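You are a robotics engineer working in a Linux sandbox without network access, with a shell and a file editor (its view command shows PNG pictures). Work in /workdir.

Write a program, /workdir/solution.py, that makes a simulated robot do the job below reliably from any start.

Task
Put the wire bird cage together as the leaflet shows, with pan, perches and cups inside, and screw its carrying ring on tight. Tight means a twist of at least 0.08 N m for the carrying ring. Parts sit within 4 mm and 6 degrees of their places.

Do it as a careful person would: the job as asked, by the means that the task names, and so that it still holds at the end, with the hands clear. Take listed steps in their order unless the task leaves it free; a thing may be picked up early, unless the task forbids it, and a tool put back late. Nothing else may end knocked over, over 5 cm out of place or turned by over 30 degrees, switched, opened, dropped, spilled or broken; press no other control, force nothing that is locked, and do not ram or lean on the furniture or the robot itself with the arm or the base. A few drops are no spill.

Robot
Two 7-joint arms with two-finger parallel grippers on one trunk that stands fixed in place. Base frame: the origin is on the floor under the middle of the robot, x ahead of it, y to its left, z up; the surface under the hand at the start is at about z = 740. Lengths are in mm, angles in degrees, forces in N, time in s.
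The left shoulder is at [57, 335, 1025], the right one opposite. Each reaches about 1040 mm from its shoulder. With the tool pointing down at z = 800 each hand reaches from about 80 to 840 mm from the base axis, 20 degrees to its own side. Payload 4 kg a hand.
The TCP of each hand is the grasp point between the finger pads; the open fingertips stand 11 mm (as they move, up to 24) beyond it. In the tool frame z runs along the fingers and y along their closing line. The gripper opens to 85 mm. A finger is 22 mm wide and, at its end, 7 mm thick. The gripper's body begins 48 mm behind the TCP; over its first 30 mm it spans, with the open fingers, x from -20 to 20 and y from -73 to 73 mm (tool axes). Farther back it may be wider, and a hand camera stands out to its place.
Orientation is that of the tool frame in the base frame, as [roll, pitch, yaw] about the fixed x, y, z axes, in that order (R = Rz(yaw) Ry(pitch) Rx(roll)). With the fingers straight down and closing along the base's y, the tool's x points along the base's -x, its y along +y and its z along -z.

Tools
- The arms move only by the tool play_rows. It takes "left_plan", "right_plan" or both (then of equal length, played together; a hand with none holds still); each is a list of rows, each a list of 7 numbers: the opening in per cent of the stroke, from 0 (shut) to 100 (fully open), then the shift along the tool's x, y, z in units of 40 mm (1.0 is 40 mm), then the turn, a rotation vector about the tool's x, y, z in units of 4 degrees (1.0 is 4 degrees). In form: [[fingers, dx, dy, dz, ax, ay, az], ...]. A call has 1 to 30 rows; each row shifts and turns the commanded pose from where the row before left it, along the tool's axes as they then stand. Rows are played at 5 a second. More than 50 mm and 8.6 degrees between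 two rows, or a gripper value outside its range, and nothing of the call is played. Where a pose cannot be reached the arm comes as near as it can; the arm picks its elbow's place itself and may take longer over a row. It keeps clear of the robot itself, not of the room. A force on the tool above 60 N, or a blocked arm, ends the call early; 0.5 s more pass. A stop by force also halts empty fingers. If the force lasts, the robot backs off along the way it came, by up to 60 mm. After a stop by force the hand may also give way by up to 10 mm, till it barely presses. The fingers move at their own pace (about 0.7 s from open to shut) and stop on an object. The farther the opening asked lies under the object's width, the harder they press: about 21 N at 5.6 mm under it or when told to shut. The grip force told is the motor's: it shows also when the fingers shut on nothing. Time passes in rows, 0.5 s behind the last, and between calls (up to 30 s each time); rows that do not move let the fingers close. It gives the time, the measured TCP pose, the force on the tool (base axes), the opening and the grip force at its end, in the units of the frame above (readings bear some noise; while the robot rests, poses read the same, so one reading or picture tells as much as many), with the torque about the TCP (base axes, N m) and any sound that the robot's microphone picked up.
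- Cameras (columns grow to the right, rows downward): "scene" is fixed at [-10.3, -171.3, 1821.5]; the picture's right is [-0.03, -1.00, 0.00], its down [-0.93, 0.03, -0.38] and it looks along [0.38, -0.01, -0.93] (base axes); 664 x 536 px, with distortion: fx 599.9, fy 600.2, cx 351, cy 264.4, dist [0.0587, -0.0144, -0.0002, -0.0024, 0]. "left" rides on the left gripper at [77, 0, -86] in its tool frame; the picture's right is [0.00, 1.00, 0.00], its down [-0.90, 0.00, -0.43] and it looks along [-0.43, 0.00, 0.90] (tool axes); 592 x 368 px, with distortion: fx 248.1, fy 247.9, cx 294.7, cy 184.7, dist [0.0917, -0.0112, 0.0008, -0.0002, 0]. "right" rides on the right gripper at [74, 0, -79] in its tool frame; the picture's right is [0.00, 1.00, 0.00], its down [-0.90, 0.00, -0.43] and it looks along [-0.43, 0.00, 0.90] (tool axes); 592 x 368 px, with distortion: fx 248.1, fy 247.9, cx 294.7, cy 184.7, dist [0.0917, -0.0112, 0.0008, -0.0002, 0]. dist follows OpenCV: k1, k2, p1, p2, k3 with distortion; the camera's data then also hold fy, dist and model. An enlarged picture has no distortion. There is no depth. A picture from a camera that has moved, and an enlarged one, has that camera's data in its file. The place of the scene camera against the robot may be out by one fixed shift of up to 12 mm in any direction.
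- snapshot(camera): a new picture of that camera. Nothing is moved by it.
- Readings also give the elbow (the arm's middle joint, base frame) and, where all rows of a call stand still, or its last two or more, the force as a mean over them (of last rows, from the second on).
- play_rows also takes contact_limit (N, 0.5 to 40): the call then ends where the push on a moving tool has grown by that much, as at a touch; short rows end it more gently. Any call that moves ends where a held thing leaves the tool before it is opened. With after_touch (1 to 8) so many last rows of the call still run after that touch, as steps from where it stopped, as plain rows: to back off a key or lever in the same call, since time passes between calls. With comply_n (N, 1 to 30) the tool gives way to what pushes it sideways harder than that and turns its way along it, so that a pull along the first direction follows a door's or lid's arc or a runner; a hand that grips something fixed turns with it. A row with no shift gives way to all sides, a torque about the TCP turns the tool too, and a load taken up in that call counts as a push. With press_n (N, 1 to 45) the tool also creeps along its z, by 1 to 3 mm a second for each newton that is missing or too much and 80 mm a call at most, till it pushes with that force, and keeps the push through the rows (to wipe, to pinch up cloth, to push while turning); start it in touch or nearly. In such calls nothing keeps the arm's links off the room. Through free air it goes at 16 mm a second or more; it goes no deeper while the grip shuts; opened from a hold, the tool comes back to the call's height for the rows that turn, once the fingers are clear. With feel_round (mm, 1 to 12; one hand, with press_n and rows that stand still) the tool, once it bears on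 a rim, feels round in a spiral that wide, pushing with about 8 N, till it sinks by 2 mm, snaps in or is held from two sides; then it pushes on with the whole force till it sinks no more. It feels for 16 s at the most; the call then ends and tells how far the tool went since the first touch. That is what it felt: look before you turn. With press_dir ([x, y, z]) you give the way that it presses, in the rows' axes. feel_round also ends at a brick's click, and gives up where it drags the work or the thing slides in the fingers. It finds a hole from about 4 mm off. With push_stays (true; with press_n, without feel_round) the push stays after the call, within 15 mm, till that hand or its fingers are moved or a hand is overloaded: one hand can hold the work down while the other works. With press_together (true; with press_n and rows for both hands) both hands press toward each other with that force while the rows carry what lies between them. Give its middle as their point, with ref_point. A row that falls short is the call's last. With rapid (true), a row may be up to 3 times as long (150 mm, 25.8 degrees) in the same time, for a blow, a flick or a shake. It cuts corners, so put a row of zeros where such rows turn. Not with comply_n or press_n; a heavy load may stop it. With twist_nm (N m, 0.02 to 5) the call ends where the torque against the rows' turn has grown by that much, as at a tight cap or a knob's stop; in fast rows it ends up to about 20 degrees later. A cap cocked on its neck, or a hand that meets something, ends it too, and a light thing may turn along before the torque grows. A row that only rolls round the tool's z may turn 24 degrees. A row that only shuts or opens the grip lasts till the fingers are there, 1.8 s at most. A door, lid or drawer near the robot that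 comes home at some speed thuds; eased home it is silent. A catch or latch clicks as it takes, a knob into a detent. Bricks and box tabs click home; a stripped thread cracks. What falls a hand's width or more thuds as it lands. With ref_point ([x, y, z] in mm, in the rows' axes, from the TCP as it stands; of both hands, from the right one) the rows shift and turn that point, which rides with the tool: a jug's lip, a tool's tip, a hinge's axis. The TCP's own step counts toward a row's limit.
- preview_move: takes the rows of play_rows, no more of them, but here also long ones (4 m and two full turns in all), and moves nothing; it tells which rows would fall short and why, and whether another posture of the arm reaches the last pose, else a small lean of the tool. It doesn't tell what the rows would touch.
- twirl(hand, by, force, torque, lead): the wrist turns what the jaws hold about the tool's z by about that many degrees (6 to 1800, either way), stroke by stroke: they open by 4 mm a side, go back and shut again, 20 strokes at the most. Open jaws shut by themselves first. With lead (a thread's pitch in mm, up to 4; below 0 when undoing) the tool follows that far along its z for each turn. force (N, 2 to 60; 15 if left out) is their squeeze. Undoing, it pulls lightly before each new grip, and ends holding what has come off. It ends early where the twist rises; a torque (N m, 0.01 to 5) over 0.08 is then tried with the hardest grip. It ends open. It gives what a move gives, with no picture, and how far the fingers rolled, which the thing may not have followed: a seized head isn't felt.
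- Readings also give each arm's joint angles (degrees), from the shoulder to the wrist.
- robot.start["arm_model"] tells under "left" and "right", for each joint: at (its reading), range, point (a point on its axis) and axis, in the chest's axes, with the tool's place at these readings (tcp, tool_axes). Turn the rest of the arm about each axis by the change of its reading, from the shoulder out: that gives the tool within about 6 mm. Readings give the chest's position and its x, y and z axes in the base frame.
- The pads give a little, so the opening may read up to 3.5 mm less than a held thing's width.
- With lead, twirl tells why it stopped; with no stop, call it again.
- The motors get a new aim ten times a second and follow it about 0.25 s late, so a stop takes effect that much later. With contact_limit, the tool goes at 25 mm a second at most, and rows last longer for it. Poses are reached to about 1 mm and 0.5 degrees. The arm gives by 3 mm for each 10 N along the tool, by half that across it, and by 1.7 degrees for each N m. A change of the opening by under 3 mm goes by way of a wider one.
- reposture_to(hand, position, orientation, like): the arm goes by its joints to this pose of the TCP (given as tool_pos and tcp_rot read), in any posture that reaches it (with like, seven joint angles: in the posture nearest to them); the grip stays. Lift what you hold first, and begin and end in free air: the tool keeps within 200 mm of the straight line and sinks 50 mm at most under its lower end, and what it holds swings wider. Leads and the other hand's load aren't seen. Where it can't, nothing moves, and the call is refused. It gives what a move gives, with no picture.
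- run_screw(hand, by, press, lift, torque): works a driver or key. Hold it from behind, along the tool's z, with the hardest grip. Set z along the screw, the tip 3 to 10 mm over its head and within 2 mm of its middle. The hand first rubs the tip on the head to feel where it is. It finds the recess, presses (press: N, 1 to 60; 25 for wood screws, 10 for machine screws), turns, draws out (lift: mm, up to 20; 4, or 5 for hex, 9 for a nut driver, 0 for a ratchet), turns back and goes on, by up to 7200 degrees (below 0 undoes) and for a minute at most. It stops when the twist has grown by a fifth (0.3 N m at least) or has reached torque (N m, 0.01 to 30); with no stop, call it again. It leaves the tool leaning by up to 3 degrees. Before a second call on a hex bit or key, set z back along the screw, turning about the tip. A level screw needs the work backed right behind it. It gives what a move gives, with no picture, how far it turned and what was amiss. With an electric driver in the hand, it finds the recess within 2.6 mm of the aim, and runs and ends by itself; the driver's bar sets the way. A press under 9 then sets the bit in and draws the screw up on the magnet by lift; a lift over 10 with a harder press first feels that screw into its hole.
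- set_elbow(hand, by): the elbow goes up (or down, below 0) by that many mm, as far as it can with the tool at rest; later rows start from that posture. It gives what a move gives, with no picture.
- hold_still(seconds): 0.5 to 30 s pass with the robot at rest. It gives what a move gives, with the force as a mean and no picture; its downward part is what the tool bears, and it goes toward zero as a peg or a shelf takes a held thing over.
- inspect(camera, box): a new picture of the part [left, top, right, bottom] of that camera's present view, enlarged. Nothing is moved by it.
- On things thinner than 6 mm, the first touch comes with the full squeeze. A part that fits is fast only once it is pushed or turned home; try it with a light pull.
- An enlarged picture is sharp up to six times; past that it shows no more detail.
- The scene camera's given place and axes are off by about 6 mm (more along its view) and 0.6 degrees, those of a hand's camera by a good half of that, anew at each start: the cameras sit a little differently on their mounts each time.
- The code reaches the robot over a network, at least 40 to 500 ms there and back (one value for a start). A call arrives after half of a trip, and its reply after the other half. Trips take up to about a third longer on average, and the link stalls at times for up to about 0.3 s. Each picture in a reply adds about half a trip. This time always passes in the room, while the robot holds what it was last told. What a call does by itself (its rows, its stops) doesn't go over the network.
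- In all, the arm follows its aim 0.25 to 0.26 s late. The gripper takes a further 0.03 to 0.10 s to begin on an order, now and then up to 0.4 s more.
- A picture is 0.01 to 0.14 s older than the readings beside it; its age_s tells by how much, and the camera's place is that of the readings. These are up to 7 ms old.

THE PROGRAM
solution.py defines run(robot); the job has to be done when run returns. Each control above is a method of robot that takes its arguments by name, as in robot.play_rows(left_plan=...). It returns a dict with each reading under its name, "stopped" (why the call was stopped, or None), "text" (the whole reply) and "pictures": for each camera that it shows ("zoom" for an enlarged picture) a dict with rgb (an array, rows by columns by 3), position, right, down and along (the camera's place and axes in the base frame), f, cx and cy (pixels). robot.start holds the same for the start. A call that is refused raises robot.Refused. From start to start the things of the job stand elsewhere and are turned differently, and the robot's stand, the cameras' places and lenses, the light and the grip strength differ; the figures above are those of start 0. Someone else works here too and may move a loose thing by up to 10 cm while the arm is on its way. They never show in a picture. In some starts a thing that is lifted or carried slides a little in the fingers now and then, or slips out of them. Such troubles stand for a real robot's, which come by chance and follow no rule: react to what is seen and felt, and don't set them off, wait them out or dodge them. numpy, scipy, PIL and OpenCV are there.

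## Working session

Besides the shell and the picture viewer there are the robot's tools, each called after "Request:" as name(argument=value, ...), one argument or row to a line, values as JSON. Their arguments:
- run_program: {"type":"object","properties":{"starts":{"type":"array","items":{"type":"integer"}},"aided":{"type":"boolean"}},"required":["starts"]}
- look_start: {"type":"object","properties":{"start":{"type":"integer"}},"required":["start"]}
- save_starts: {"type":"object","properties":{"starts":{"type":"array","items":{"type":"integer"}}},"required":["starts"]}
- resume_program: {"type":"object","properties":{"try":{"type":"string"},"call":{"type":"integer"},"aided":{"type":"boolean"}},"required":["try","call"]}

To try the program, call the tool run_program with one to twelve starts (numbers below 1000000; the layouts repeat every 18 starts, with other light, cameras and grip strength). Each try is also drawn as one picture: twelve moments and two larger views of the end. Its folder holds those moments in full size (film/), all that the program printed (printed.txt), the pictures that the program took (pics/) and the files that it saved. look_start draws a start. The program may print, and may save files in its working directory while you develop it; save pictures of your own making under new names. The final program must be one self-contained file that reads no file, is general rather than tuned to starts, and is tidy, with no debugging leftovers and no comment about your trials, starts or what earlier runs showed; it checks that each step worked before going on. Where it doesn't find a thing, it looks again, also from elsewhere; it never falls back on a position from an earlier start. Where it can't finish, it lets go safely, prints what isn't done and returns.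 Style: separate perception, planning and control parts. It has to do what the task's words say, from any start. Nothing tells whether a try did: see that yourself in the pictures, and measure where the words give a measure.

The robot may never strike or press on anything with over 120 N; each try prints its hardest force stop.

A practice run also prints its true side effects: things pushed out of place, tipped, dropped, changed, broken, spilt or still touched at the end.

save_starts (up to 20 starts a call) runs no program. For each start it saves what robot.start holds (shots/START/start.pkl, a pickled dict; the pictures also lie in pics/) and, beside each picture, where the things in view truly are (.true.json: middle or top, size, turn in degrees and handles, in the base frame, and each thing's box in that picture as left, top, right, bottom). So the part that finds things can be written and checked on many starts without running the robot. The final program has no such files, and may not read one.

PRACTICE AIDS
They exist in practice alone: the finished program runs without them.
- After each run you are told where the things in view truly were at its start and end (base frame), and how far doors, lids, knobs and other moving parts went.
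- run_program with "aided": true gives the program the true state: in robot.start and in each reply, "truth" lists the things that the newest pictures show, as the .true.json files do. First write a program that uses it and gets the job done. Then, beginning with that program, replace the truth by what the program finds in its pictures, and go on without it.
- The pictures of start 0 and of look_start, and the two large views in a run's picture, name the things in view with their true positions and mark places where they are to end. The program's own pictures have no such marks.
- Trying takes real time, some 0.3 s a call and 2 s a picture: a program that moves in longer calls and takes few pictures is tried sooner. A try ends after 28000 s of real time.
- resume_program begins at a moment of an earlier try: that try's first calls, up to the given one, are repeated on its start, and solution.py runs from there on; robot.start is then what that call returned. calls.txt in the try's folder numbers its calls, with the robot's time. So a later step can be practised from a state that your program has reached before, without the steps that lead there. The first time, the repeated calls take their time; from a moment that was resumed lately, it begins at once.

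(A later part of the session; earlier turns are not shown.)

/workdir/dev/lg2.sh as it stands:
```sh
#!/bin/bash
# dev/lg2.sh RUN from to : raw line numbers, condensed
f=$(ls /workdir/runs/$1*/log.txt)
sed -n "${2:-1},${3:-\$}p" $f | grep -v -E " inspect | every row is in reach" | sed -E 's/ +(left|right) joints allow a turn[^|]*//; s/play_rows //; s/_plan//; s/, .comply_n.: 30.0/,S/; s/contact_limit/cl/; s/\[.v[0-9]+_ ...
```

```bash
cd /workdir; cat src/e_planning.py src/h_choosing.py
```

```text
# ----------------------------------------------------------------------------
# Planning: what an arm reaches, and free ways for a hand
# ----------------------------------------------------------------------------

DOWN = frame(np.diag([-1.0, 1.0, -1.0]))
LINK_RADIUS = 50.0
MARGIN, LIFT = 20.0, 45.0


class Reach:
    """An arm seen as shoulder, elbow and wrist."""

    def __init__(self, model, chest):
        points = carry(chest, model["point"])
        self.shoulder = points[1]
        self.upper, self.fore = np.linalg.norm(points[3] - points[1]), np.linalg.norm(points[5] - points[3])
        self.hand = np.linalg.norm(carry(chest, model["tcp"]) - points[5])
        tool = chest[:3, :3] @ np.array(model["tool_axes"]).T
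        self.roll_sign = np.sign(tool[:, 2] @ chest[:3, :3] @ model["axis"][6])
        self.roll_zero = model["at"][6] + self.roll_sign * heading((points[5] - points[3]) @ tool)
        self.most_bend, self.most_roll = model["range"][5][1], model["range"][6][1]

    def joints(self, pose, raised=Z):
        """The elbow and the wrist, with the elbow swung toward `raised`."""
        wrist = carry(pose, [0, 0, -self.hand])
        span = np.linalg.norm(wrist - self.shoulder)
        line = (wrist - self.shoulder) / span
        along = min((self.upper ** 2 - self.fore ** 2 + span ** 2) / (2 * span), self.upper)
        aside = unit(raised - line * (raised @ line)) * np.sqrt(self.upper ** 2 - along ** 2)
        return self.shoulder + along * line + aside, wrist

    def roll(self, pose, raised=Z):
        """The angle of the last joint."""
        elbow, wrist = self.joints(pose, raised)
        return wrapped(self.roll_zero - self.roll_sign * heading((wrist - elbow) @ pose[:3, :3]))

    def excess(self, pose):
        """How near a pose is to each of the arm's limits: 0 while it is easy and 1 at the limit."""
        elbow, wrist = self.joints(pose)
        span, full = np.linalg.norm(wrist - self.shoulder), self.upper + self.fore
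        bend = angle_between(wrist - elbow, pose[:3, 2])
        return np.maximum([(span - 0.85 * full) / (0.125 * full), (0.48 * full - span) / (0.13 * full),
                           (bend - self.most_bend + 22) / 18, (35 - bend) / 23, (230 - wrist[0]) / 150], 0)

    def strain(self, pose):
        """0 for an easy pose, about 1 near a joint's limit and infinite beyond."""
        excess = self.excess(pose)
        return np.inf if excess.max() > 1 else (excess ** 2).sum()

    def effort(self, pose):
        """The strain, and more with the last joint near its end, the upper arm upright or the wrist by the other arm."""
        elbow, wrist = self.joints(pose)
        forward = 90 - angle_between(elbow - self.shoulder, (wrist - self.shoulder) * (1, 1, 0))
        beside = np.linalg.norm((wrist - self.shoulder * (1, -1, 1) - 90 * X)[:2])
        excess = [(abs(self.roll(pose)) - 135) / 30, (12 - forward) / 40, (210 - beside) / 45]
        return self.strain(pose) + np.maximum(excess, 0).sum()


def between(start, end, shares, whole_turns=0):
    """Poses on the way: the tool's axis swings straight over while the tool rolls about it."""
    swing = unit(np.cross(start[:3, 2], end[:3, 2])) * angle_between(start[:3, 2], end[:3, 2])
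    roll = heading(end[:3, 0] @ (turn(swing, 1) @ start)[:3, :3]) + 360 * whole_turns
    return [frame((turn(swing, share) @ start @ turn(Z, roll * share))[:3, :3],
                  start[:3, 3] + share * (end[:3, 3] - start[:3, 3])) for share in shares]


def stride(start, end, whole_turns=0, step=45.0, angle=8.0):
    """Poses a row apart from `start` to `end`, setting off and arriving gently."""
    distance, turned = apart(start, between(start, end, [0.05], whole_turns)[0])
    rows = 20 * max(distance / step, turned / angle)
    for count in itertools.count(1):
        ramp = np.arange(1.0, count + 1)
        lengths = np.minimum(np.minimum(ramp, ramp[::-1]) ** 1.5 / 5, 1)
        if lengths.sum() >= rows:
            return between(start, end, np.cumsum(lengths) / lengths.sum(), whole_turns)


def limb(start, end):
    """An arm's link as an obstacle."""
    along = unit(end - start)
    across = unit(np.cross(along, Z + 0.01 * Y))
    return (frame(np.c_[across, np.cross(along, across), along], start),
            Shape(boxes=[centred(LINK_RADIUS, LINK_RADIUS, (0, np.linalg.norm(end - start)))]))


def clearance(points, obstacles, table, enough=60.0):
    """The least distance, up to `enough`, from points to the table and to (pose, shape) obstacles."""
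    least = min(points[:, 2].min() - table, enough)
    for pose, shape in obstacles:
        local = carry(inverse(pose), points)
        near = np.all((local > shape.low - enough) & (local < shape.high + enough), axis=1)
        if near.any():
            least = min(least, shape.distance(local[near]))
    return least


class Mover:
    """A hand with its load among obstacles. `skin` holds their outer points in the tool frame."""

    def __init__(self, reach, skin, obstacles, table):
        self.reach, self.skin, self.obstacles, self.table = reach, skin, obstacles, table

    def room(self, pose):
        forearm = np.linspace(*self.reach.joints(pose), 8)
        return min(clearance(carry(pose, self.skin), self.obstacles, self.table),
                   clearance(forearm, self.obstacles, self.table, 60 + LINK_RADIUS) - LINK_RADIUS)

    def turns(self, start, end, raised, roll):
        """The whole turns that may be added on the way so that the last joint, now at `roll`, stays within its range."""
        def final_roll(turns):
            poses = between(start, end, np.linspace(0, 1, 13), turns)
            rolls = np.unwrap([roll, *(self.reach.roll(pose, raised) for pose in poses)], period=360)
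            return abs(rolls[-1]) + 0.1 * abs(rolls[-1] - rolls[0])
        best, second, _ = sorted((0, -1, 1), key=final_roll)
        return [best, second] if final_roll(second) < 250 else [best]

    def escape(self, pose):
        """The nearest pose with the full margin that a straight move reaches from `pose`."""
        ways = sorted(itertools.product((0, -25, 25), (0, -25, 25), (0, 30, 80, 150)), key=np.linalg.norm)
        poses = (shift(*way) @ pose for way in ways)
        return next((end for end in poses if self.room(end) > MARGIN and self.passes(pose, end, 0)), pose)

    def stopovers(self, pose):
        """Free poses near `pose`, above it and nearer to the arm's easy reach."""
        pose = self.escape(pose)
        easy = self.reach.shoulder + (330, -np.sign(self.reach.shoulder[1]) * 100, 0)
        inward = unit((easy - pose[:3, 3]) * (1, 1, 0))
        poses = (shift(*(inward * back + Z * rise)) @ pose
                 for rise, back in itertools.product((0, 30, 70, 130, 200, 280), (0, 60, 140, 240)))
        most_roll = max(abs(self.reach.roll(pose)) + 5, 160)
        return [pose for pose in poses if np.isfinite(self.reach.strain(pose))
                and abs(self.reach.roll(pose)) < most_roll and self.room(pose) > MARGIN]

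    def passes(self, start, end, turns):
        """Whether a leg stays in reach and keeps its margin, which may be less near a tight end."""
        poses, bounds = stride(start, end, turns, 30, 10), np.maximum(self.reach.excess(start) + 0.05, 1)
        if any((self.reach.excess(pose) > bounds).any() for pose in poses):
            return False
        ends = [(pose[:3, 3], self.room(pose) - 1.5) for pose in (start, end)]
        return all(self.room(pose) > min(MARGIN, *(room + 0.1 * np.linalg.norm(pose[:3, 3] - at) for at, room in ends))
                   for pose in poses[::2] + poses[1::2])

    def way(self, start, goal, turns):
        """Legs (end pose, whole turns) of the quickest free way from `start` to `goal`, or None."""
        if self.passes(start, goal, turns):
            return [(goal, turns)]
        outward, inward = [start, *self.stopovers(start)], [*self.stopovers(goal), goal]
        poses = outward + inward
        places, late = np.array([pose[:3, 3] for pose in poses]), np.arange(len(poses)) >= len(outward)
        turning = len(stride(start, frame(goal[:3, :3], start[:3, 3]), turns))
        lengths = np.linalg.norm(places[:, None] - places, axis=-1) / 45
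        costs = 3 + 0.3 * lengths + np.maximum(lengths, turning * (late[:, None] != late))
        costs[late[:, None] & ~late] = 0
        free = {}
        while len(free) < 400:
            previous = dijkstra(costs, indices=0, return_predecessors=True)[1]
            if previous[-1] < 0:
                break
            path = [len(poses) - 1]
            while path[0]:
                path.insert(0, previous[path[0]])
            legs = [(a, b, turns * int(late[a] != late[b])) for a, b in zip(path, path[1:])]
            for a, b, leg_turns in legs:
                if (a, b) not in free:
                    free[a, b] = self.passes(poses[a], poses[b], leg_turns)
                costs[a, b] *= free[a, b]
            if all(free[a, b] for a, b, _ in legs):
                return [(poses[b], leg_turns) for _, b, leg_turns in legs]
        return None


def gaze(mount, target, bearing, elevation, distance):
    """The tool pose whose camera looks at `target` from that direction, with the fingers above its line of sight."""
    outward = shift(*target) @ turn(Z, bearing) @ turn(Y, -elevation) @ shift(distance)
    return outward @ frame(np.c_[-Y, Z, -X]) @ inverse(mount)


# ----------------------------------------------------------------------------
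# Planning: how each kind of part is held and set in
# ----------------------------------------------------------------------------

ROOF_SEAT = shift(z=POST_TOP - 8)

# The middle of a hook and of a holder, its width, and how far the fingertips go past that middle.
FITTING_PINCH = {LONG_WALL: ((HOOK_X, HOOK_Y, PERCH_Z - 3), 16, 6.5), RINGED_WALL: ((HOLDER_X, HOLDER_Y, HOLDER_Z), 36, 12)}


@dataclass(eq=False)
class Grip:
    """A way of holding a part."""
    pose: np.ndarray        # of the tool, in the part's frame
    width: float            # of the part between the fingers
    opening: float          # of the fingers on their way to and from the part
    price: float = 0.0
    aside: float = 0.0      # how far the hand steps aside so as not to see the part edge-on
    aloft: bool = False     # whether the part can leave it only for the other hand


@dataclass(eq=False)
class Recipe:
    """Poses are in the part's frame, seats in the base's."""
    shape: Shape
    places: list            # for each place in the cage, the seats that fill it
    stances: list           # turns that leave the part looking the same
    grips: list             # those that set it in
    entry: float            # height over the seat at which the cage begins to guide the part
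    spots: list             # the points that have to be lined up
    slack: tuple            # how the part may sit askew in the fingers
    play: float             # how closely it has to be lined up
    watched: bool = False   # whether the other hand's camera has to guide it
    holds: list = ()        # the grips that take it from where none of the others can
    peek: float = 0.0       # how far the hand draws back over the cage to see the part's end against the pan
    release: float = 20.0   # how far the fingers open inside the cage


def spins(count):
    return [turn(Z, 360 * k / count) for k in range(count)]


def pinch(point, width, depth, *turns):
    """The tool pose whose fingertips reach `depth` past a point: from above, unless it is turned."""
    return np.linalg.multi_dot([shift(*point), *turns, DOWN, shift(z=depth - fingertip(width))])


def wall_seat(quarter):
    return turn(Z, 90 * quarter) @ shift(0, -WALL_AT[1 - quarter % 2], FLOOR_Z)


def wall_recipe(shape, quarters):
    """A wall is held by its top. One hand may take it for the other by a corner, by three bars or by a fitting."""
    half, span, top = shape.high[0] - WIRE, 2 * (BAR_PITCH + BAR), WALL_HEIGHT - 6
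    grips = [Grip(pinch((0, 0, top), 2.8, 15.3, flip, turn(Y, tilt)), 2.8, 28, tilt / 100, 55)
             for flip in spins(2) for tilt in (0, 15, 30, 45)]
    holds = [Grip(pinch(carry(flip, (half - 4, 0, top)), 2.8, 15.3, flip, turn(Y, tilt)), 2.8, 28, 0, 55, True)
             for flip in spins(2) for tilt in (45, 60)]
    holds += [Grip(pinch((0, 0, 80), span, 6.5, turn(X, side), turn(Z, yaw)), span, span + 5, 1, aloft=True)
              for side in (-90, 90) for yaw in (-90, 90)]
    if shape is not DOOR_WALL:
        (x, y, z), width, depth = FITTING_PINCH[shape]
        holds += [Grip(pinch((side * x, y, z), width, depth, turn(X, -90), turn(Z, yaw), turn(Y, tilt)), width, width + 10,
                       1 + abs(tilt) / 100, aloft=True) for side in (-1, 1) for yaw in (-90, 90) for tilt in (-30, 0, 30)]
    return Recipe(shape, [[wall_seat(quarter)] for quarter in quarters], [SAME], grips, POST_TOP - FLOOR_Z,
                  [(-half, 0, 0), (half, 0, 0)], (2.5, 2, 2.5, 1.5, 2, 0.7), 0.75, True, holds)


def cup_recipe(ringed_seat):
    """A cup is held by its band; one that lies or stands far off is first set down with a slanted grip."""
    places = [[ringed_seat @ shift(x, HOLDER_Y, HOLDER_Z + 1 - CUP_STEP) @ turn(Z, yaw) for yaw in (90, -90)]
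              for x in (-HOLDER_X, HOLDER_X)]
    band, width = (0, 0, (CUP_STEP + CUP_HEIGHT) / 2), 2 * CUP_RADIUS
    holds = [Grip(pinch(band, width, 6, turn(Y, tilt)), width, 56, abs(tilt) / 100) for tilt in (-45, -30, 0, 30, 45, 60)]
    return Recipe(CUP, places, spins(24), [Grip(pinch(band, width, 4), width, 56)], CUP_STEP, [(0, 0, 0)],
                  (2, 0.7, 2, 1, 3, 0), 0.9, holds=holds, release=6)


def pan_recipe():
    grips = [Grip(pinch((0, PAN_HALF[1] - 0.5, PAN_HEIGHT), 2.5, 13, flip) @ shift(-20), 2.5, 28) for flip in spins(2)]
    return Recipe(PAN, [[shift(z=FLOOR_Z) @ spin for spin in spins(2)]], spins(2), grips, 6,
                  [(-75, -45, PAN_HEIGHT), (75, -45, PAN_HEIGHT)], (2, 2, 2, 2.5, 2, 1), 0.9, True, release=6)


def perch_recipe():
    places = [[shift(x, 0, FLOOR_Z + PERCH_Z) @ spin @ LYING for spin in spins(2)] for x in (-HOOK_X, HOOK_X)]
    grips = [Grip(pinch((0, 0, 0), 10, depth, inverse(LYING), turn(Z, 90)), 10, 28, price)
             for depth, price in ((12.4, 0), (4, 2))]
    stances = [turn(Z, roll) @ turn(Y, flip) for roll in (0, -8, 8, -20, 20, -35, 35) for flip in (0, 180)]
    return Recipe(PERCH, places, stances, grips, POST_TOP - FLOOR_Z - PERCH_Z + 5,
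                  [(0, 0, -67), (0, 0, 67)], (2, 0.7, 2, 0.1, 2.5, 0.7), 0.9, peek=28)


def roof_recipe():
    grips = [Grip(pinch((0, 0, HUB_TOP), 2 * HUB_RADIUS, 17, spin), 2 * HUB_RADIUS, 50) for spin in spins(12)]
    return Recipe(ROOF, [[ROOF_SEAT @ spin for spin in spins(2)]], spins(2), grips, 8,
                  [(-105, -75, 0), (105, 75, 0), (-105, 75, 0), (105, -75, 0)], (2, 0.7, 2, 1, 2, 2), 0.7, True)


def ring_recipe():
    """The ring is held by its loop; one that lies is first taken by its nut or slantwise."""
    centre, wire, nut = (0, 0, LOOP_Z), 4.4, 2 * NUT_RADIUS
    holds = [Grip(pinch((0, 0, 0.5), nut, 5, spin, turn(Y, 90), flip), nut, 44, 1, aloft=True)
             for spin in spins(4)[:2] for flip in spins(2)]
    holds += [Grip(pinch(centre, wire, 7, turn(Y, tilt)), wire, 36, abs(tilt) / 100) for tilt in (-45, -30, 0, 30, 45, 55)]
    return Recipe(RING, [[ROOF_SEAT @ shift(z=HUB_TOP) @ spin for spin in spins(24)]], spins(2),
                  [Grip(pinch(centre, wire, 16), wire, 36)], STUD_TOP - HUB_TOP, [(0, 0, 0)],
                  (2, 0.5, 1, 0.7, 3, 0.5), 0.7, holds=holds)

# ----------------------------------------------------------------------------
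# Planning: which hand takes which part, and where to
# ----------------------------------------------------------------------------

STANDOFF, POISE = 60.0, 28.0


@dataclass
class Plan:
    """An arm takes a part, in a stance and with a grip, to a seat in the cage or else to a stage on the way."""
    cost: float
    recipe: Recipe
    part: Thing
    arm: Arm = None
    stance: np.ndarray = None
    grip: Grip = None
    seat: np.ndarray = None
    stage: np.ndarray = None


def cost_of(plan):
    return plan.cost


def hover(recipe, seat):
    """The height over a seat at which a part is clear of the cage."""
    return max(POST_TOP - carry(seat, recipe.shape.corners)[:, 2].min(), recipe.entry) + 22


def standoff(arm, grip, pose):
    """Where a hand takes its last look at a part before it goes in to `pose`."""
    return min((pose @ shift(0, side * grip.aside, -STANDOFF) for side in (-1, 1)), key=arm.reach.strain)


class Planner:
    """Weighs the ways of taking parts by how easy they are on the arms and how much room they leave."""

    def __init__(self, cell):
        self.cell, self.shunned = cell, Counter()

    def shun(self, plan, price):
        """Makes a way that has failed less attractive."""
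        self.shunned[plan.part, plan.arm, plan.grip] += price

    def free_places(self, recipe):
        taken = [thing.seat for thing in self.cell.things if thing.seat is not None]
        return [place for place in recipe.places if all(apart(seat, place[0])[0] > 10 for seat in taken)]

    def grip_effort(self, arm, grip, part, pose, more=()):
        """The effort of getting the fingers round a part at `pose`. `more` are the obstacles of an arm that holds it."""
        cell, tool = self.cell, pose @ grip.pose
        outside, lifted = standoff(arm, grip, tool), shift(z=LIFT + part.shape.radius / 3) @ tool
        effort = max(arm.reach.effort(tool), arm.reach.strain(outside), arm.reach.strain(lifted))
        if not np.isfinite(effort):
            return np.inf
        floor = min(lowest(part.shape, pose), cell.table + BOARD_TOP)
        mover = Mover(arm.reach, hand_shape(round(grip.opening)).skin, [*cell.obstacles(part), *more], floor)
        room, beyond = min(mover.room(tool @ shift(z=-back)) for back in (0, POISE)), mover.room(outside)
        crowding = 3 * np.exp(-room / 4) + 2 * np.exp(-beyond / 12) if min(room, beyond) > -0.5 else np.inf
        lopsided = 0 if more else 4 * abs(tool[2, 1])
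        return grip.price + effort + crowding + lopsided + self.shunned[part, arm, grip]

    def seat_effort(self, arm, recipe, seat, grip):
        pose = self.cell.base.pose @ seat @ grip.pose
        return max(arm.reach.effort(shift(z=height) @ pose) for height in (0, hover(recipe, seat)))

    def ends(self):
        """The ends that the door wall and the ringed wall may take: either, unless the cups are hard to reach at one."""
        def effort(quarter):
            cups = cup_recipe(wall_seat(quarter))
            return max(min(self.seat_effort(arm, cups, seat, cups.grips[0]) for arm in self.cell.arms for seat in place)
                       for place in cups.places)

        near, far = sorted((1, 3), key=effort)
        return [(1, 3), (1, 3)] if effort(far) < 0.4 else [(far,), (near,)]

    def seatings(self, recipe, part, pose, arms, more=()):
        """For each free place, the easiest plan that sets in a part which is at `pose`."""
        places, base = self.free_places(recipe), self.cell.base.pose
        best = [Plan(np.inf, recipe, part) for _ in places]
        for arm, grip in itertools.product(arms, recipe.grips):
            ends = [(self.seat_effort(arm, recipe, seat, grip), k, seat, arm.reach.roll(base @ seat @ grip.pose))
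                    for k, place in enumerate(places) for seat in place]
            ends = [end for end in ends if np.isfinite(end[0])]
            for stance in recipe.stances if ends else ():
                tool = pose @ stance @ grip.pose
                start = self.grip_effort(arm, grip, part, pose @ stance, more) if lean(tool) > 125 else np.inf
                for effort, k, seat, last_roll in ends:
                    cost = start + effort + abs(arm.reach.roll(tool) - last_roll) / 500
                    if cost < best[k].cost:
                        best[k] = Plan(cost, recipe, part, arm, stance, grip, seat)
        return best

    def stages(self, aloft):
        """Poses from which a part can be taken anew: about upright in the air, or where there is a flat, free spot."""
        cell, pan = self.cell, self.cell.one(PAN)
        if aloft:
            spots = [(x, y, cell.table + z) for x in (380, 480) for y in (-200, 0, 200) for z in (120, 240)]
        else:
            spots = [*carry(pan.last, [(-50, 0, 0), (0, 0, 0), (50, 0, 0)]),
                     *carry(cell.rack.pose, [(93, y, BOARD_TOP) for y in (-80, 20, 110)])]
        return [level(*spot, yaw) @ turn(X, tipped) for spot in spots for yaw in range(0, 360, 30)
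                for tipped in ((0, 30) if aloft else (0,))]

    def refuge(self, part, arm):
        """A free place at which an arm can put down a part that it was handed: for a wall, a slot of the rack."""
        cell = self.cell
        slots = [cell.rack.pose @ levelled(place) @ spin for place in RACK_PLACES[:4] for spin in spins(2)]
        others = [(pose, shape) for pose, shape in cell.obstacles(part) if shape is not RACK]
        return min(slots if part.shape.fittings else self.stages(aloft=False),
                   key=lambda pose: min(arm.reach.effort(pose @ inverse(arm.grip)), 5)
                   + 9 * (clearance(carry(pose, part.shape.skin), others, -np.inf) < 10))

    def stagings(self, recipe, part, pose, arms, holds, more=()):
        """Plans that bring a part from `pose` to a stage from which it can go on, the easier ones first."""
        cell, options = self.cell, []
        for arm, grip in itertools.product(arms, holds):
            efforts = [self.grip_effort(arm, grip, part, pose @ stance, more) for stance in recipe.stances]
            for stage in self.stages(grip.aloft) if np.isfinite(min(efforts)) else ():
                effort = max(arm.reach.effort(stage @ grip.pose @ shift(z=-back)) for back in (0, STANDOFF))
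                cost = min(efforts) + effort + apart(pose, stage)[0] / 2000 + lean(stage) / 150
                options.append(Plan(cost, recipe, part, arm, recipe.stances[np.argmin(efforts)], grip, stage=stage))
        for plan in sorted((plan for plan in options if np.isfinite(plan.cost)), key=cost_of):
            arm, stage, tool = plan.arm, plan.stage, plan.stage @ plan.grip.pose
            hand = Mover(arm.reach, hand_shape(round(plan.grip.opening)).skin, cell.obstacles(part), cell.table)
            load = clearance(carry(stage, part.shape.skin), cell.obstacles(part), -np.inf)
            room = min(hand.room(tool), hand.room(tool @ shift(z=-STANDOFF)))
            if plan.grip.aloft and min(room, load) > 30:
                later = self.takeover(recipe, part, stage, arm, tool)
            elif not plan.grip.aloft and room > 6 and load > -3:
                later = min(self.seatings(recipe, part, stage, cell.arms), key=cost_of)
            else:
                continue
            plan.cost += later.cost + 3 * np.exp(-room / 12)
            if np.isfinite(plan.cost):
                yield plan

    def takeover(self, recipe, part, pose, giver, tool):
        """The easiest plan for the other hand to take a part that the giver holds at `pose` from the pose `tool`."""
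        arms, more = [giver.other], giver.obstacles(tool)[:3]
        plan = min(self.seatings(recipe, part, pose, arms, more), key=cost_of)
        holds = [grip for grip in recipe.holds if not grip.aloft]
        return plan if np.isfinite(plan.cost) else next(self.stagings(recipe, part, pose, arms, holds, more), plan)

    def choose(self, tasks):
        """The easiest plan for one of a step's (recipe, part) pairs that leaves the other part an easy one."""
        plans = {(i, k): plan for i, (recipe, part) in enumerate(tasks)
                 for k, plan in enumerate(self.seatings(recipe, part, part.pose, self.cell.arms))}

        def total(key):
            rest = (min(plan.cost, 20) for (i, k), plan in plans.items() if i != key[0] and k != key[1])
            return 1.1 * plans[key].cost + min(rest, default=0)

        plan = plans[min(plans, key=total)]
        if not np.isfinite(plan.cost):
            recipe, part = tasks[0]
            stagings = self.stagings(recipe, part, part.pose, self.cell.arms, recipe.holds)
            plan = min(itertools.islice(stagings, 10), key=cost_of, default=plan)
        if not np.isfinite(plan.cost):
            raise Lost(plan.part, "lies where no hand can take it to its place")
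        return plan
```

```bash
cd /workdir; cat src/b_shapes.py | sed -n 1,297p | grep -n -E "RING|NUT|LOOP|STUD|HUB|ROOF" ; grep -n "screw_on" runs/034_start{89,101,107,105}/log.txt; wc -l runs/034_start{89,101,107,105}/log.txt
```

```text
130:NUT_RADIUS, NUT_HEIGHT, LOOP_Z = 12.0, 12.0, 31.0
131:HUB_RADIUS, HUB_TOP, STUD_TOP = 12.5, 76.0, 85.0
186:    lines += circle(HUB_RADIUS, shift(z=HUB_TOP)) + circle(17, shift(z=57.8))
187:    dome = [(99, 69, 31), (88, 61, 43), (74, 52, 51), (52, 36, 58), (13, 13, STUD_TOP)]
190:    return Shape(lines, boxes, [(17, 54), (17, 57.8), (HUB_RADIUS, 57.8), (HUB_RADIUS, HUB_TOP)],
214:    lines = circle(NUT_RADIUS) + circle(NUT_RADIUS, shift(z=NUT_HEIGHT))
215:    lines += circle(16, shift(z=LOOP_Z) @ turn(X, 90), 2.2)
216:    return Shape(lines, profile=[(NUT_RADIUS, 0), (NUT_RADIUS, NUT_HEIGHT), (5, 15)])
252:BASE, ROOF, PAN, CUP = base_shape(), roof_shape(), pan_shape(), cup_shape()
253:RING, PERCH, RACK, LEAFLET = ring_shape(), perch_shape(), rack_shape(), leaflet_shape()
255:RINGED_WALL = wall_shape(65.85, holder_wires())
runs/034_start89/log.txt:580:>> screw_on cpu 137
runs/034_start101/log.txt:626:>> screw_on cpu 138
runs/034_start101/log.txt:646:>> screw_on cpu 141
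runs/034_start101/log.txt:680:>> screw_on cpu 147
runs/034_start107/log.txt:581:>> screw_on cpu 138
runs/034_start107/log.txt:608:>> screw_on cpu 140
runs/034_start107/log.txt:629:>> screw_on cpu 141
   689 runs/034_start89/log.txt
  1304 runs/034_start101/log.txt
  1339 runs/034_start107/log.txt
  1469 runs/034_start105/log.txt
  4801 total
```

```bash
cd /workdir; cat src/c_fitting.py
```

```text
# ----------------------------------------------------------------------------
# Perception: fitting a shape's outline to pictures
# ----------------------------------------------------------------------------

class View:
    """A picture without distortion and the frame of its camera (x right, y down, z ahead).

    `screens` are the (pose, shape) pairs of the hands, which hide what lies behind them.
    """

    def __init__(self, picture, pose, screens=()):
        self.rgb, self.focal = picture["rgb"], picture["f"]
        self.centre = np.array([picture["cx"], picture["cy"]]) - 0.5
        self.size = np.array(self.rgb.shape[1::-1])
        self.pose, self.eye, self.screens = pose, pose[:3, 3], list(screens)

    @cached_property
    def smooth(self):
        return cv2.GaussianBlur(self.rgb.astype(np.float32), (0, 0), 0.8)

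    def project(self, points):
        """Pixels and depths of points."""
        local = carry(inverse(self.pose), points)
        depth = np.maximum(local[..., 2], 1e-3)
        return local[..., :2] / depth[..., None] * self.focal + self.centre, depth

    def ray(self, pixels):
        flat = (np.asarray(pixels, float) - self.centre) / self.focal
        return unit(np.concatenate([flat, np.ones_like(flat[..., :1])], -1) @ self.pose[:3, :3].T)

    def at_height(self, pixels, height):
        ray = self.ray(pixels)
        return self.eye + ray * (height - self.eye[2]) / np.minimum(ray[..., 2:], -1e-3)

    def shows(self, points, others=()):
        """Which points are inside the picture and hidden neither by a hand nor by `others`."""
        pixels, depth = self.project(points)
        seen = (depth > 30) & np.all((pixels > 3) & (pixels < self.size - 4), axis=-1)
        for pose, shape in [*self.screens, *others]:
            back = inverse(pose)
            seen[seen] = ~shape.hides(carry(back, points[seen]), carry(back, self.eye))
        return seen


class Trace:
    """The outline of a shape at a pose in one view, with the edge strength across it."""

    MOST_POINTS = 600

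    def __init__(self, view, shape, pose, others=()):
        self.view = view
        eye = carry(inverse(pose), view.eye)
        spacing = np.clip(4 * np.linalg.norm(eye - shape.middle) / view.focal, 0.5, 5)
        points, tangents, radii = shape.outline(eye, spacing)
        pixels, depth = view.project(carry(pose, points))
        run = view.project(carry(pose, points + 0.2 * tangents))[0] - pixels
        broadside = np.linalg.norm(run, axis=1) * depth / view.focal > 0.04
        keep = np.flatnonzero(view.shows(carry(pose, points), others) & broadside)
        if len(keep) > self.MOST_POINTS:
            keep = keep[np.linspace(0, len(keep) - 1, self.MOST_POINTS).astype(int)]
        self.points, self.pixels, self.along = points[keep], pixels[keep], unit(run[keep])
        self.across = self.along[:, ::-1] * [1, -1]
        self.scale = view.focal / depth[keep]
        self.half_width = radii[keep] * self.scale
        self.trust, self.found = np.zeros(len(keep)), self.pixels

    def __len__(self):
        return len(self.points)

    def strength(self, reach):
        """Edge strength (0 to 1) at whole-pixel offsets from -reach to reach across each point."""
        wire = np.where(self.half_width > 0, np.hypot(self.half_width, 0.8), 0)[:, None]

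        def slope(offsets):
            rise = 0
            for along, side in itertools.product((-1.5, 0, 1.5), (-1, 1)):
                at = (self.pixels[:, None] + (offsets + 0.7 * side)[..., None] * self.across[:, None]
                      + along * self.along[:, None]).astype(np.float32)
                rise = rise + side * cv2.remap(self.view.smooth, at[..., 0], at[..., 1], cv2.INTER_LINEAR,
                                               borderMode=cv2.BORDER_REPLICATE)
            return np.linalg.norm(rise, axis=-1) / 3

        offsets = np.arange(-reach, reach + 1.0)
        value = slope(offsets - wire)
        if wire.any():
            value = np.sqrt(value * slope(offsets + wire))
        return value / (value + 25)

    def match(self, tolerance):
        """Finds the best edge within about `tolerance` mm of each point."""
        spread = np.maximum(tolerance * self.scale, 1.0)
        reach = int(np.ceil(2 * spread.max())) + 1
        value = self.strength(reach)
        left, middle, right = value[:, :-2], value[:, 1:-1], value[:, 2:]
        offsets = np.arange(1 - reach, reach) + 0.5 * (right - left) / np.maximum(2 * middle - left - right, 1e-6)
        peak = (middle >= left) & (middle > right) & (middle > 0.2)
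        merit = np.where(peak, middle * np.exp(-0.5 * np.minimum((offsets / spread[:, None]) ** 2, 50)), 0)
        rows, best = np.arange(len(self)), merit.argmax(1)
        self.trust = np.where(merit[rows, best] > 0.02, middle[rows, best], 0)
        self.found = self.pixels + np.where(self.trust > 0, offsets[rows, best], 0)[:, None] * self.across

    def misfit(self, pose):
        """How far (px) each point lies from its matched edge at that pose."""
        return ((self.view.project(carry(pose, self.points))[0] - self.found) * self.across).sum(1)

    def on_edge(self, pose):
        """Which points lie on their edges, given that the camera's aim may be a tenth of a degree off."""
        sways = np.radians(list(itertools.product((0, -0.05, 0.05, -0.1, 0.1), repeat=2))) * self.view.focal
        close = (self.trust > 0) & (abs(self.misfit(pose) - sways @ self.across.T) < np.maximum(0.45 * self.scale, 0.9))
        return close[close.sum(1).argmax()]

    def rates(self, pose):
        """Pixels across the outline for a small twist of the shape."""
        relative = inverse(self.view.pose) @ pose
        local = carry(relative, self.points)
        flat = local[:, :2] / local[:, 2:]
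        pull = np.c_[self.across, -(self.across * flat).sum(1)] * self.view.focal / local[:, 2:] @ relative[:3, :3]
        return np.c_[pull, np.radians(np.cross(self.points, pull))]


@dataclass
class Fit:
    """Where a shape was found. `quality` is the share of its outline that lies on edges."""
    pose: np.ndarray
    quality: float = 0.0
    traces: list = field(default_factory=list)


def leeway(spread, about=SAME):
    """The twists by which a shape may be off: `spread` (three shifts, three turns) in its frame `about`."""
    axes = about[:3, :3]
    swing = np.radians(np.cross(about[:3, 3], axes.T).T)
    return np.block([[axes, swing], [np.zeros((3, 3)), axes]]) * np.maximum(spread, 1e-3)


def trace_all(views, shape, pose, others=()):
    traces = (Trace(view, shape, pose, others) for view in views)
    return [trace for trace in traces if len(trace) >= 8]


def search(traces, pose, play):
    """The pose with the strongest outline within the leeway `play` of the given one."""
    random = np.random.default_rng(0)
    rates = [trace.rates(pose) @ play for trace in traces]
    reaches = [int(np.clip(2.5 * np.linalg.norm(rate, axis=1).max(), 4, 150)) for rate in rates]
    profiles = [trace.strength(reach).astype(np.float32) for trace, reach in zip(traces, reaches)]
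    profiles = [profile - cv2.blur(profile, (41, 1)) * 0.7 for profile in profiles]
    in_mm = np.vstack([rate / trace.scale[:, None] for rate, trace in zip(rates, traces)])
    stiffness = in_mm.T @ in_mm / len(in_mm)
    tries = np.vstack([np.zeros(6), random.normal(size=(2000, 6))])
    for blur in np.geomspace(max(0.22 * np.sqrt(np.trace(stiffness)), 0.3), 0.2, 7):
        score = -0.003 * (tries ** 2).sum(1)
        for trace, rate, reach, profile in zip(traces, rates, reaches, profiles):
            soft = cv2.GaussianBlur(profile, (0, 1), max(blur * np.median(trace.scale), 0.5))
            rows = np.arange(0, len(trace), 2)
            columns = np.clip(np.rint(tries @ rate[rows].T).astype(int) + reach, 0, 2 * reach)
            score = score + soft[rows, columns].sum(1) * 2 / len(in_mm)
        best = tries[np.argsort(-score)[:80]]
        jitter = np.linalg.cholesky(np.linalg.inv(stiffness / blur ** 2 + 4 * np.eye(6)))
        tries = np.vstack([best, np.repeat(best, 8, 0) + 0.6 * random.normal(size=(640, 6)) @ jitter.T])
    return pose @ from_twist(play @ best[0])


def adjust(traces, pose, guess, play, tolerance):
    """Robust least squares on matched traces, held loosely to the guess."""
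    for softening in (2, 1, 1):
        normal, pull = np.eye(6), -np.linalg.solve(play, to_twist(inverse(guess) @ pose))
        for trace in traces:
            misfit, rate = trace.misfit(pose), trace.rates(pose) @ play
            outlying = misfit / np.maximum(0.5 * tolerance * trace.scale, 0.6) / softening
            weight = trace.trust / (0.25 + (0.15 * trace.scale) ** 2) / (1 + outlying ** 2) * min(1, 150 / len(trace))
            normal = normal + rate.T @ (rate * weight[:, None])
            pull = pull - rate.T @ (misfit * weight)
        pose = pose @ from_twist(play @ np.linalg.solve(normal, pull))
    return pose


def locate(views, shape, guess, play, others=()):
    """Finds a shape within the leeway `play` of a guess. `others` are (pose, shape) pairs that may hide it."""
    if shape in (CUP, PERCH):
        play = np.diag([1, 1, 1, 1, 1, 0.01]) @ play    # their spin does not show
    pose = guess
    for share in (1, 0.3):
        traces = trace_all(views, shape, pose, others)
        if not traces:
            return Fit(guess)
        pose = search(traces, pose, play * share)
    for tolerance in (0.8, 0.5, 0.35):
        traces = trace_all(views, shape, pose, others)
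        if not traces:
            return Fit(guess)
        for trace in traces:
            trace.match(tolerance)
        pose = adjust(traces, pose, guess, play, tolerance)
    return Fit(pose, np.concatenate([trace.on_edge(pose) for trace in traces]).mean(), traces)
```

```bash
cd /workdir; W=260 dev/lg2.sh 034_start89 555 689
```

```text
328 562.6 {right: 1,S}  r [568.6, -165.2, 988.9] [-179.9, -0.1, 122.5] F[0.1, -0.6, -1.5] gap 25.7
>> lower cpu 135
329 563.8 {right: 3,S, cl: 3}  r [568.3, -164.9, 974.7] [-179.9, -0.1, 122.5] F[0.0, -1.2, -0.6] gap 25.7
330 565.5 {right: 6, press_n: 4}  r [568.5, -164.5, 973.6] [-180.0, -0.1, 122.5] F[-0.2, -1.1, 4.6] gap 25.7
## landed [ 0.58 -0.11 -0.17 -0.09 -0.1   0.14] [-0.2 -1.1  4.6]
331 566.3 {right: 1,S}  r [568.5, -164.6, 973.6] [-180.0, -0.1, 122.5] F[0.3, -0.1, 1.0] gap 25.7
332 567.5 {right: 1}  r [568.4, -164.7, 972.7] [-180.0, -0.1, 122.5] F[-0.2, 0.4, -0.4] gap 45.0
333 569.1 {right: 5,S}  r [568.3, -164.3, 1018.5] [-180.0, -0.1, 122.5] F[0.2, 0.1, -1.2] gap 45.0
>> check cpu 135
  fit 114 BASE q=0.69 n=600 [ 567.98 -163.28  740.84] yaw 92.36 lean 0.14 moved [ 0.03 -0.52 -0.46 -0.12 -0.05 -0.02] c334l
  fit 115 ROOF q=0.79 n=600 [ 567.65 -163.4   888.86] yaw 92.53 lean 0.25 moved [ 0.17  0.09  0.02 -0.15  0.13  0.17] c334l
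## check roof 0.79 [ 0.17  0.09  0.02 -0.15  0.13  0.17]
## DONE call 334 t 569.1 real 1188
>> choose  cpu 136
## plan carrying ring right grip 0 cost 0.08 from [ 432.53 -648.99  742.15] yaw 143.44 lean 0.14 to [  0.   0. 224.] yaw 105.00 lean 0.00
>> pick cpu 136
336 576.2 {right: 26}  r [430.3, -649.7, 841.4] [179.9, 0.2, -36.9] F[-0.2, -1.2, -0.4] gap 35.9
  fit 116 RING q=0.96 n=254 [ 432.12 -649.01  741.6 ] yaw 142.99 lean 0.37 moved [ 0.32  0.26 -0.55  0.09  0.21 -0.45] c337r
338 577.9 {right: 4,S}  r [431.7, -648.6, 809.0] [179.6, -0.5, -36.8] F[0.1, -0.5, -0.2] gap 35.9
339 579.6 {right: 5,S, cl: 4}  r [432.5, -649.2, 780.8] [179.6, -0.5, -36.8] F[0.3, 0.0, 0.0] gap 35.9
340 580.8 {right: 1}  r [432.6, -649.1, 781.7] [179.7, -0.6, -36.8] F[1.2, 0.2, 0.7] gap 4.0
341 582.4 {right: 5,S}  r [433.0, -649.0, 827.2] [179.6, -0.6, -36.8] F[0.2, 0.6, -0.4] gap 4.0
>> screw_on cpu 137
343 588.6 {right: 24}  r [567.0, -161.9, 1035.1] [179.8, -0.2, 107.3] F[-0.6, 0.1, -0.8] gap 4.0
  fit 117 RING q=0.79 n=154 [ 567.07 -162.31  995.86] yaw -72.48 lean 1.48 moved [-0.3  -0.2   0.86 -0.34  1.5   0.44] c344r
  fit 118 RING q=0.80 n=155 [ 567.02 -161.99  996.61] yaw -72.47 lean 1.14 moved [-0.63 -0.16  1.61 -0.19  1.18  0.45] c344r
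  fit 119 RING q=0.79 n=154 [ 567.   -161.98  996.77] yaw -72.32 lean 0.81 moved [-5.49 -0.2   2.25 -0.25 12.83  0.66] c344r
  fit 120 RING q=0.81 n=152 [ 567.06 -162.26  995.79] yaw -72.28 lean 1.91 moved [  4.7   -0.18   1.4   -0.38 -10.07   0.57] c344r
  fit 121 RING q=0.79 n=150 [ 567.08 -162.36  995.72] yaw -72.20 lean 1.62 moved [-0.22 -0.23  6.72 -0.42  1.63  0.72] c344r
  fit 122 RING q=0.72 n=170 [ 566.88 -160.89  992.85] yaw -72.93 lean 10.55 moved [-6.09 -0.01  4.51  0.06  1.51  0.02] c344r
  fit 123 RING q=0.70 n=159 [ 564.52 -154.06  984.51] yaw -72.18 lean 14.16 moved [-2.6  -0.22 -5.54 -0.27  2.21  0.68] c344r
  fit 124 ROOF q=0.83 n=1144 [ 567.66 -163.64  890.51] yaw 92.22 lean 0.25 moved [-0.07  0.09  1.67  0.19 -0.12 -0.14] c345r
346 591.1 {right: 2,S}  r [567.4, -162.6, 1021.0] [179.6, 0.7, 107.3] F[0.3, 0.0, -0.1] gap 4.0
347 592.3 {right: 3,S, cl: 3}  r [567.6, -163.0, 1012.0] [179.7, 0.6, 107.3] F[1.6, 0.3, 0.7] gap 4.0 STOP r3 touch
348 593.7 {right: 4, press_n: 5}  r [567.6, -163.0, 1011.9] [179.6, 0.6, 107.3] F[-0.1, -0.4, 4.7] gap 4.0
349 599.0 {right: 18, press_n: 5, twist_nm: 0.15}  r [568.2, -164.6, 1011.5] [179.8, 2.0, -72.5] F[-1.0, -0.2, 4.1] gap 4.0
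## stroke 5.79 [-1.  -0.2  4.1] [-0.1  -0.11  0.03] 4.0
350 600.6 {right: 1}  r [568.0, -164.5, 1011.3] [179.8, 2.0, -72.5] F[0.9, 0.2, -0.2] gap 50.3
351 603.8 {right: 9}  r [567.0, -161.6, 1009.8] [179.5, 0.8, 107.5] F[0.2, -0.7, 1.0] gap 50.3
352 605.2 {right: 1}  r [567.0, -161.4, 1010.3] [179.7, 0.8, 107.5] F[0.5, -0.3, 2.9] gap 3.9
353 610.5 {right: 18, press_n: 5, twist_nm: 0.15}  r [568.5, -166.0, 1009.9] [-179.7, 2.2, -73.1] F[-1.1, -2.0, 5.6] gap 3.9
## stroke 5.44 [-1.1 -2.   5.6] [-0.01  0.13  0.02] 3.9
354 612.0 {right: 1}  r [568.6, -166.2, 1009.5] [-179.9, 2.3, -73.1] F[0.7, -0.2, 0.8] gap 50.4
355 615.5 {right: 9}  r [567.1, -160.6, 1006.3] [179.6, 0.5, 107.2] F[0.2, 0.2, 0.1] gap 50.4
356 616.9 {right: 1}  r [567.0, -160.4, 1009.5] [179.5, 0.5, 107.3] F[1.2, 0.3, 4.6] gap 4.1
357 622.1 {right: 18, press_n: 5, twist_nm: 0.15}  r [569.4, -167.6, 1009.1] [-179.9, 1.7, -72.8] F[2.2, 0.5, 3.6] gap 4.1
## stroke 5.12 [2.2 0.5 3.6] [-0.12 -0.02  0.03] 4.1
358 623.8 {right: 1}  r [569.0, -167.9, 1009.0] [-180.0, 1.6, -72.8] F[0.3, 0.1, 0.4] gap 50.4
359 627.2 {right: 9}  r [568.1, -161.5, 1005.8] [179.5, 0.6, 107.3] F[0.7, 0.3, 0.4] gap 50.4
360 628.6 {right: 1}  r [567.7, -160.2, 1009.0] [179.6, 0.6, 107.3] F[-1.4, -0.4, 6.9] gap 4.2
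361 634.0 {right: 18, press_n: 5, twist_nm: 0.15}  r [570.4, -168.3, 1008.7] [-179.8, 1.6, -72.9] F[-0.7, 1.1, 5.9] gap 4.2
## stroke 4.89 [-0.7  1.1  5.9] [-0.09  0.07  0.01] 4.2
362 635.6 {right: 1}  r [570.2, -168.1, 1008.7] [-179.9, 1.5, -72.8] F[0.3, 0.7, 0.1] gap 49.9
363 639.1 {right: 9}  r [568.8, -161.7, 1005.0] [179.8, 0.5, 107.3] F[-0.2, 0.4, -0.2] gap 49.9
364 640.5 {right: 1}  r [568.1, -161.2, 1008.4] [179.8, 0.5, 107.3] F[-2.4, -0.3, 6.0] gap 3.9
365 645.7 {right: 18, press_n: 5, twist_nm: 0.15}  r [570.2, -167.0, 1008.1] [-179.8, 1.3, -72.7] F[-4.1, -1.4, 5.3] gap 3.9
## stroke 4.64 [-4.1 -1.4  5.3] [-0.09  0.16  0.  ] 3.9
366 647.3 {right: 1}  r [570.0, -166.8, 1008.1] [-179.8, 1.3, -72.7] F[0.1, 0.1, -0.1] gap 50.1
367 650.8 {right: 9}  r [568.1, -162.3, 1005.4] [179.6, 0.7, 107.2] F[0.4, -0.7, -0.1] gap 50.1
368 652.2 {right: 1}  r [568.4, -161.9, 1008.2] [179.7, 0.8, 107.3] F[0.4, 0.2, 4.3] gap 4.0
369 657.5 {right: 18, press_n: 5, twist_nm: 0.15}  r [569.4, -166.2, 1007.6] [180.0, 1.3, -73.0] F[-0.3, -1.6, 4.8] gap 4.0
## stroke 4.05 [-0.3 -1.6  4.8] [-0.04 -0.03  0.02] 4.0
370 659.0 {right: 1}  r [569.4, -166.3, 1007.5] [180.0, 1.3, -73.0] F[0.2, 0.0, -0.6] gap 50.3
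371 662.5 {right: 9}  r [568.4, -161.6, 1003.8] [179.6, 0.6, 107.3] F[0.5, 0.5, -1.7] gap 50.3
372 663.9 {right: 1}  r [568.1, -160.4, 1007.6] [179.6, 0.6, 107.4] F[-0.9, -0.3, 5.6] gap 4.1
373 669.2 {right: 18, press_n: 5, twist_nm: 0.15}  r [570.1, -167.5, 1007.1] [-179.7, 0.8, -72.8] F[-0.4, 0.8, 4.3] gap 4.1
## stroke 3.57 [-0.4  0.8  4.3] [-0.04  0.11 -0.02] 4.1
374 670.8 {right: 1}  r [570.0, -167.6, 1007.0] [-179.9, 0.8, -72.8] F[1.0, -0.1, -0.3] gap 50.4
375 674.2 {right: 9}  r [568.0, -160.5, 1003.0] [179.5, 0.6, 107.3] F[-0.1, -0.7, -0.3] gap 50.4
376 675.7 {right: 1}  r [567.7, -159.6, 1006.9] [179.6, 0.6, 107.2] F[-0.4, 0.7, 6.2] gap 4.0
377 681.0 {right: 18, press_n: 5, twist_nm: 0.15}  r [570.8, -168.7, 1006.2] [-179.4, 0.5, -72.7] F[-2.5, -1.8, 5.9] gap 4.0
## stroke 2.86 [-2.5 -1.8  5.9] [-0.21  0.17  0.07] 4.0
378 682.6 {right: 1}  r [570.9, -168.6, 1006.3] [-179.6, 0.4, -72.7] F[0.1, -0.1, 0.5] gap 50.0
379 686.1 {right: 9}  r [569.0, -160.1, 1003.1] [179.5, 0.5, 107.4] F[-0.1, 0.5, -1.4] gap 50.0
380 687.4 {right: 1}  r [567.9, -159.1, 1006.9] [179.6, 0.6, 107.3] F[-3.8, -2.1, 5.3] gap 4.0
381 692.7 {right: 18, press_n: 5, twist_nm: 0.15}  r [570.9, -168.4, 1006.0] [-179.4, 0.3, -72.6] F[-2.6, 1.7, 3.3] gap 4.0
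## stroke 1.94 [-2.6  1.7  3.3] [-0.06  0.13  0.08] 4.0
382 694.3 {right: 1}  r [571.2, -168.5, 1006.1] [-179.6, 0.3, -72.5] F[-0.5, -0.5, 0.6] gap 49.6
383 REFUSED row 1 steps farther than a row can; nothing moved
!! Setback: was refused: row 1 steps farther than a row can; nothing moved.
>> recover cpu 139
>> choose  cpu 139
## plan carrying ring right grip 0 cost 1.90 from [ 569.76 -162.59  968.45] yaw 106.44 lean 0.52 to [  0.   0. 224.] yaw 15.00 lean 0.00
>> pick cpu 139
385 702.4 {left: 19}  l [479.2, 499.3, 1142.2] [-179.9, -0.1, 0.2] F[-0.9, -0.1, -0.5] gap 85.2
!! Setback: the right hand cannot make room.
>> recover cpu 158
>> choose  cpu 158
## plan carrying ring right grip 0 cost 3.40 from [ 569.76 -162.59  968.45] yaw 106.44 lean 0.52 to [  0.   0. 224.] yaw 15.00 lean 0.00
>> pick cpu 158
!! Setback: the right hand cannot make room.
>> recover cpu 176
>> choose  cpu 176
## plan carrying ring right grip 0 cost 4.90 from [ 569.76 -162.59  968.45] yaw 106.44 lean 0.52 to [  0.   0. 224.] yaw 15.00 lean 0.00
>> pick cpu 176
!! Setback: the right hand cannot make room.
>> recover cpu 195
>> choose  cpu 195
## plan carrying ring right grip 0 cost 6.40 from [ 569.76 -162.59  968.45] yaw 106.44 lean 0.52 to [  0.   0. 224.] yaw 15.00 lean 0.00
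>> pick cpu 195
!! Setback: the right hand cannot make room.
>> recover cpu 214
>> choose  cpu 214
## plan carrying ring right grip 0 cost 7.90 from [ 569.76 -162.59  968.45] yaw 106.44 lean 0.52 to [  0.   0. 224.] yaw 15.00 lean 0.00
>> pick cpu 214
!! Setback: the right hand cannot make room.
>> recover cpu 232
>> choose  cpu 232
## plan carrying ring right grip 0 cost 9.40 from [ 569.76 -162.59  968.45] yaw 106.44 lean 0.52 to [  0.   0. 224.] yaw 15.00 lean 0.00
>> pick cpu 232
!! Setback: the right hand cannot make room.
>> recover cpu 250
>> choose  cpu 250
## plan carrying ring right grip 0 cost 10.90 from [ 569.76 -162.59  968.45] yaw 106.44 lean 0.52 to [  0.   0. 224.] yaw 15.00 lean 0.00
>> pick cpu 250
!! Setback: the right hand cannot make room.
>> recover cpu 268
>> choose  cpu 268
## plan carrying ring right grip 0 cost 12.40 from [ 569.76 -162.59  968.45] yaw 106.44 lean 0.52 to [  0.   0. 224.] yaw 15.00 lean 0.00
>> pick cpu 268
!! Setback: the right hand cannot make room.
>> recover cpu 286
>> choose  cpu 286
## plan carrying ring right grip 0 cost 13.90 from [ 569.76 -162.59  968.45] yaw 106.44 lean 0.52 to [  0.   0. 224.] yaw 15.00 lean 0.00
>> pick cpu 286
!! Setback: the right hand cannot make room.
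!! Giving up because the right hand cannot make room. Not fitted: carrying ring.
>> stand_down cpu 303
```

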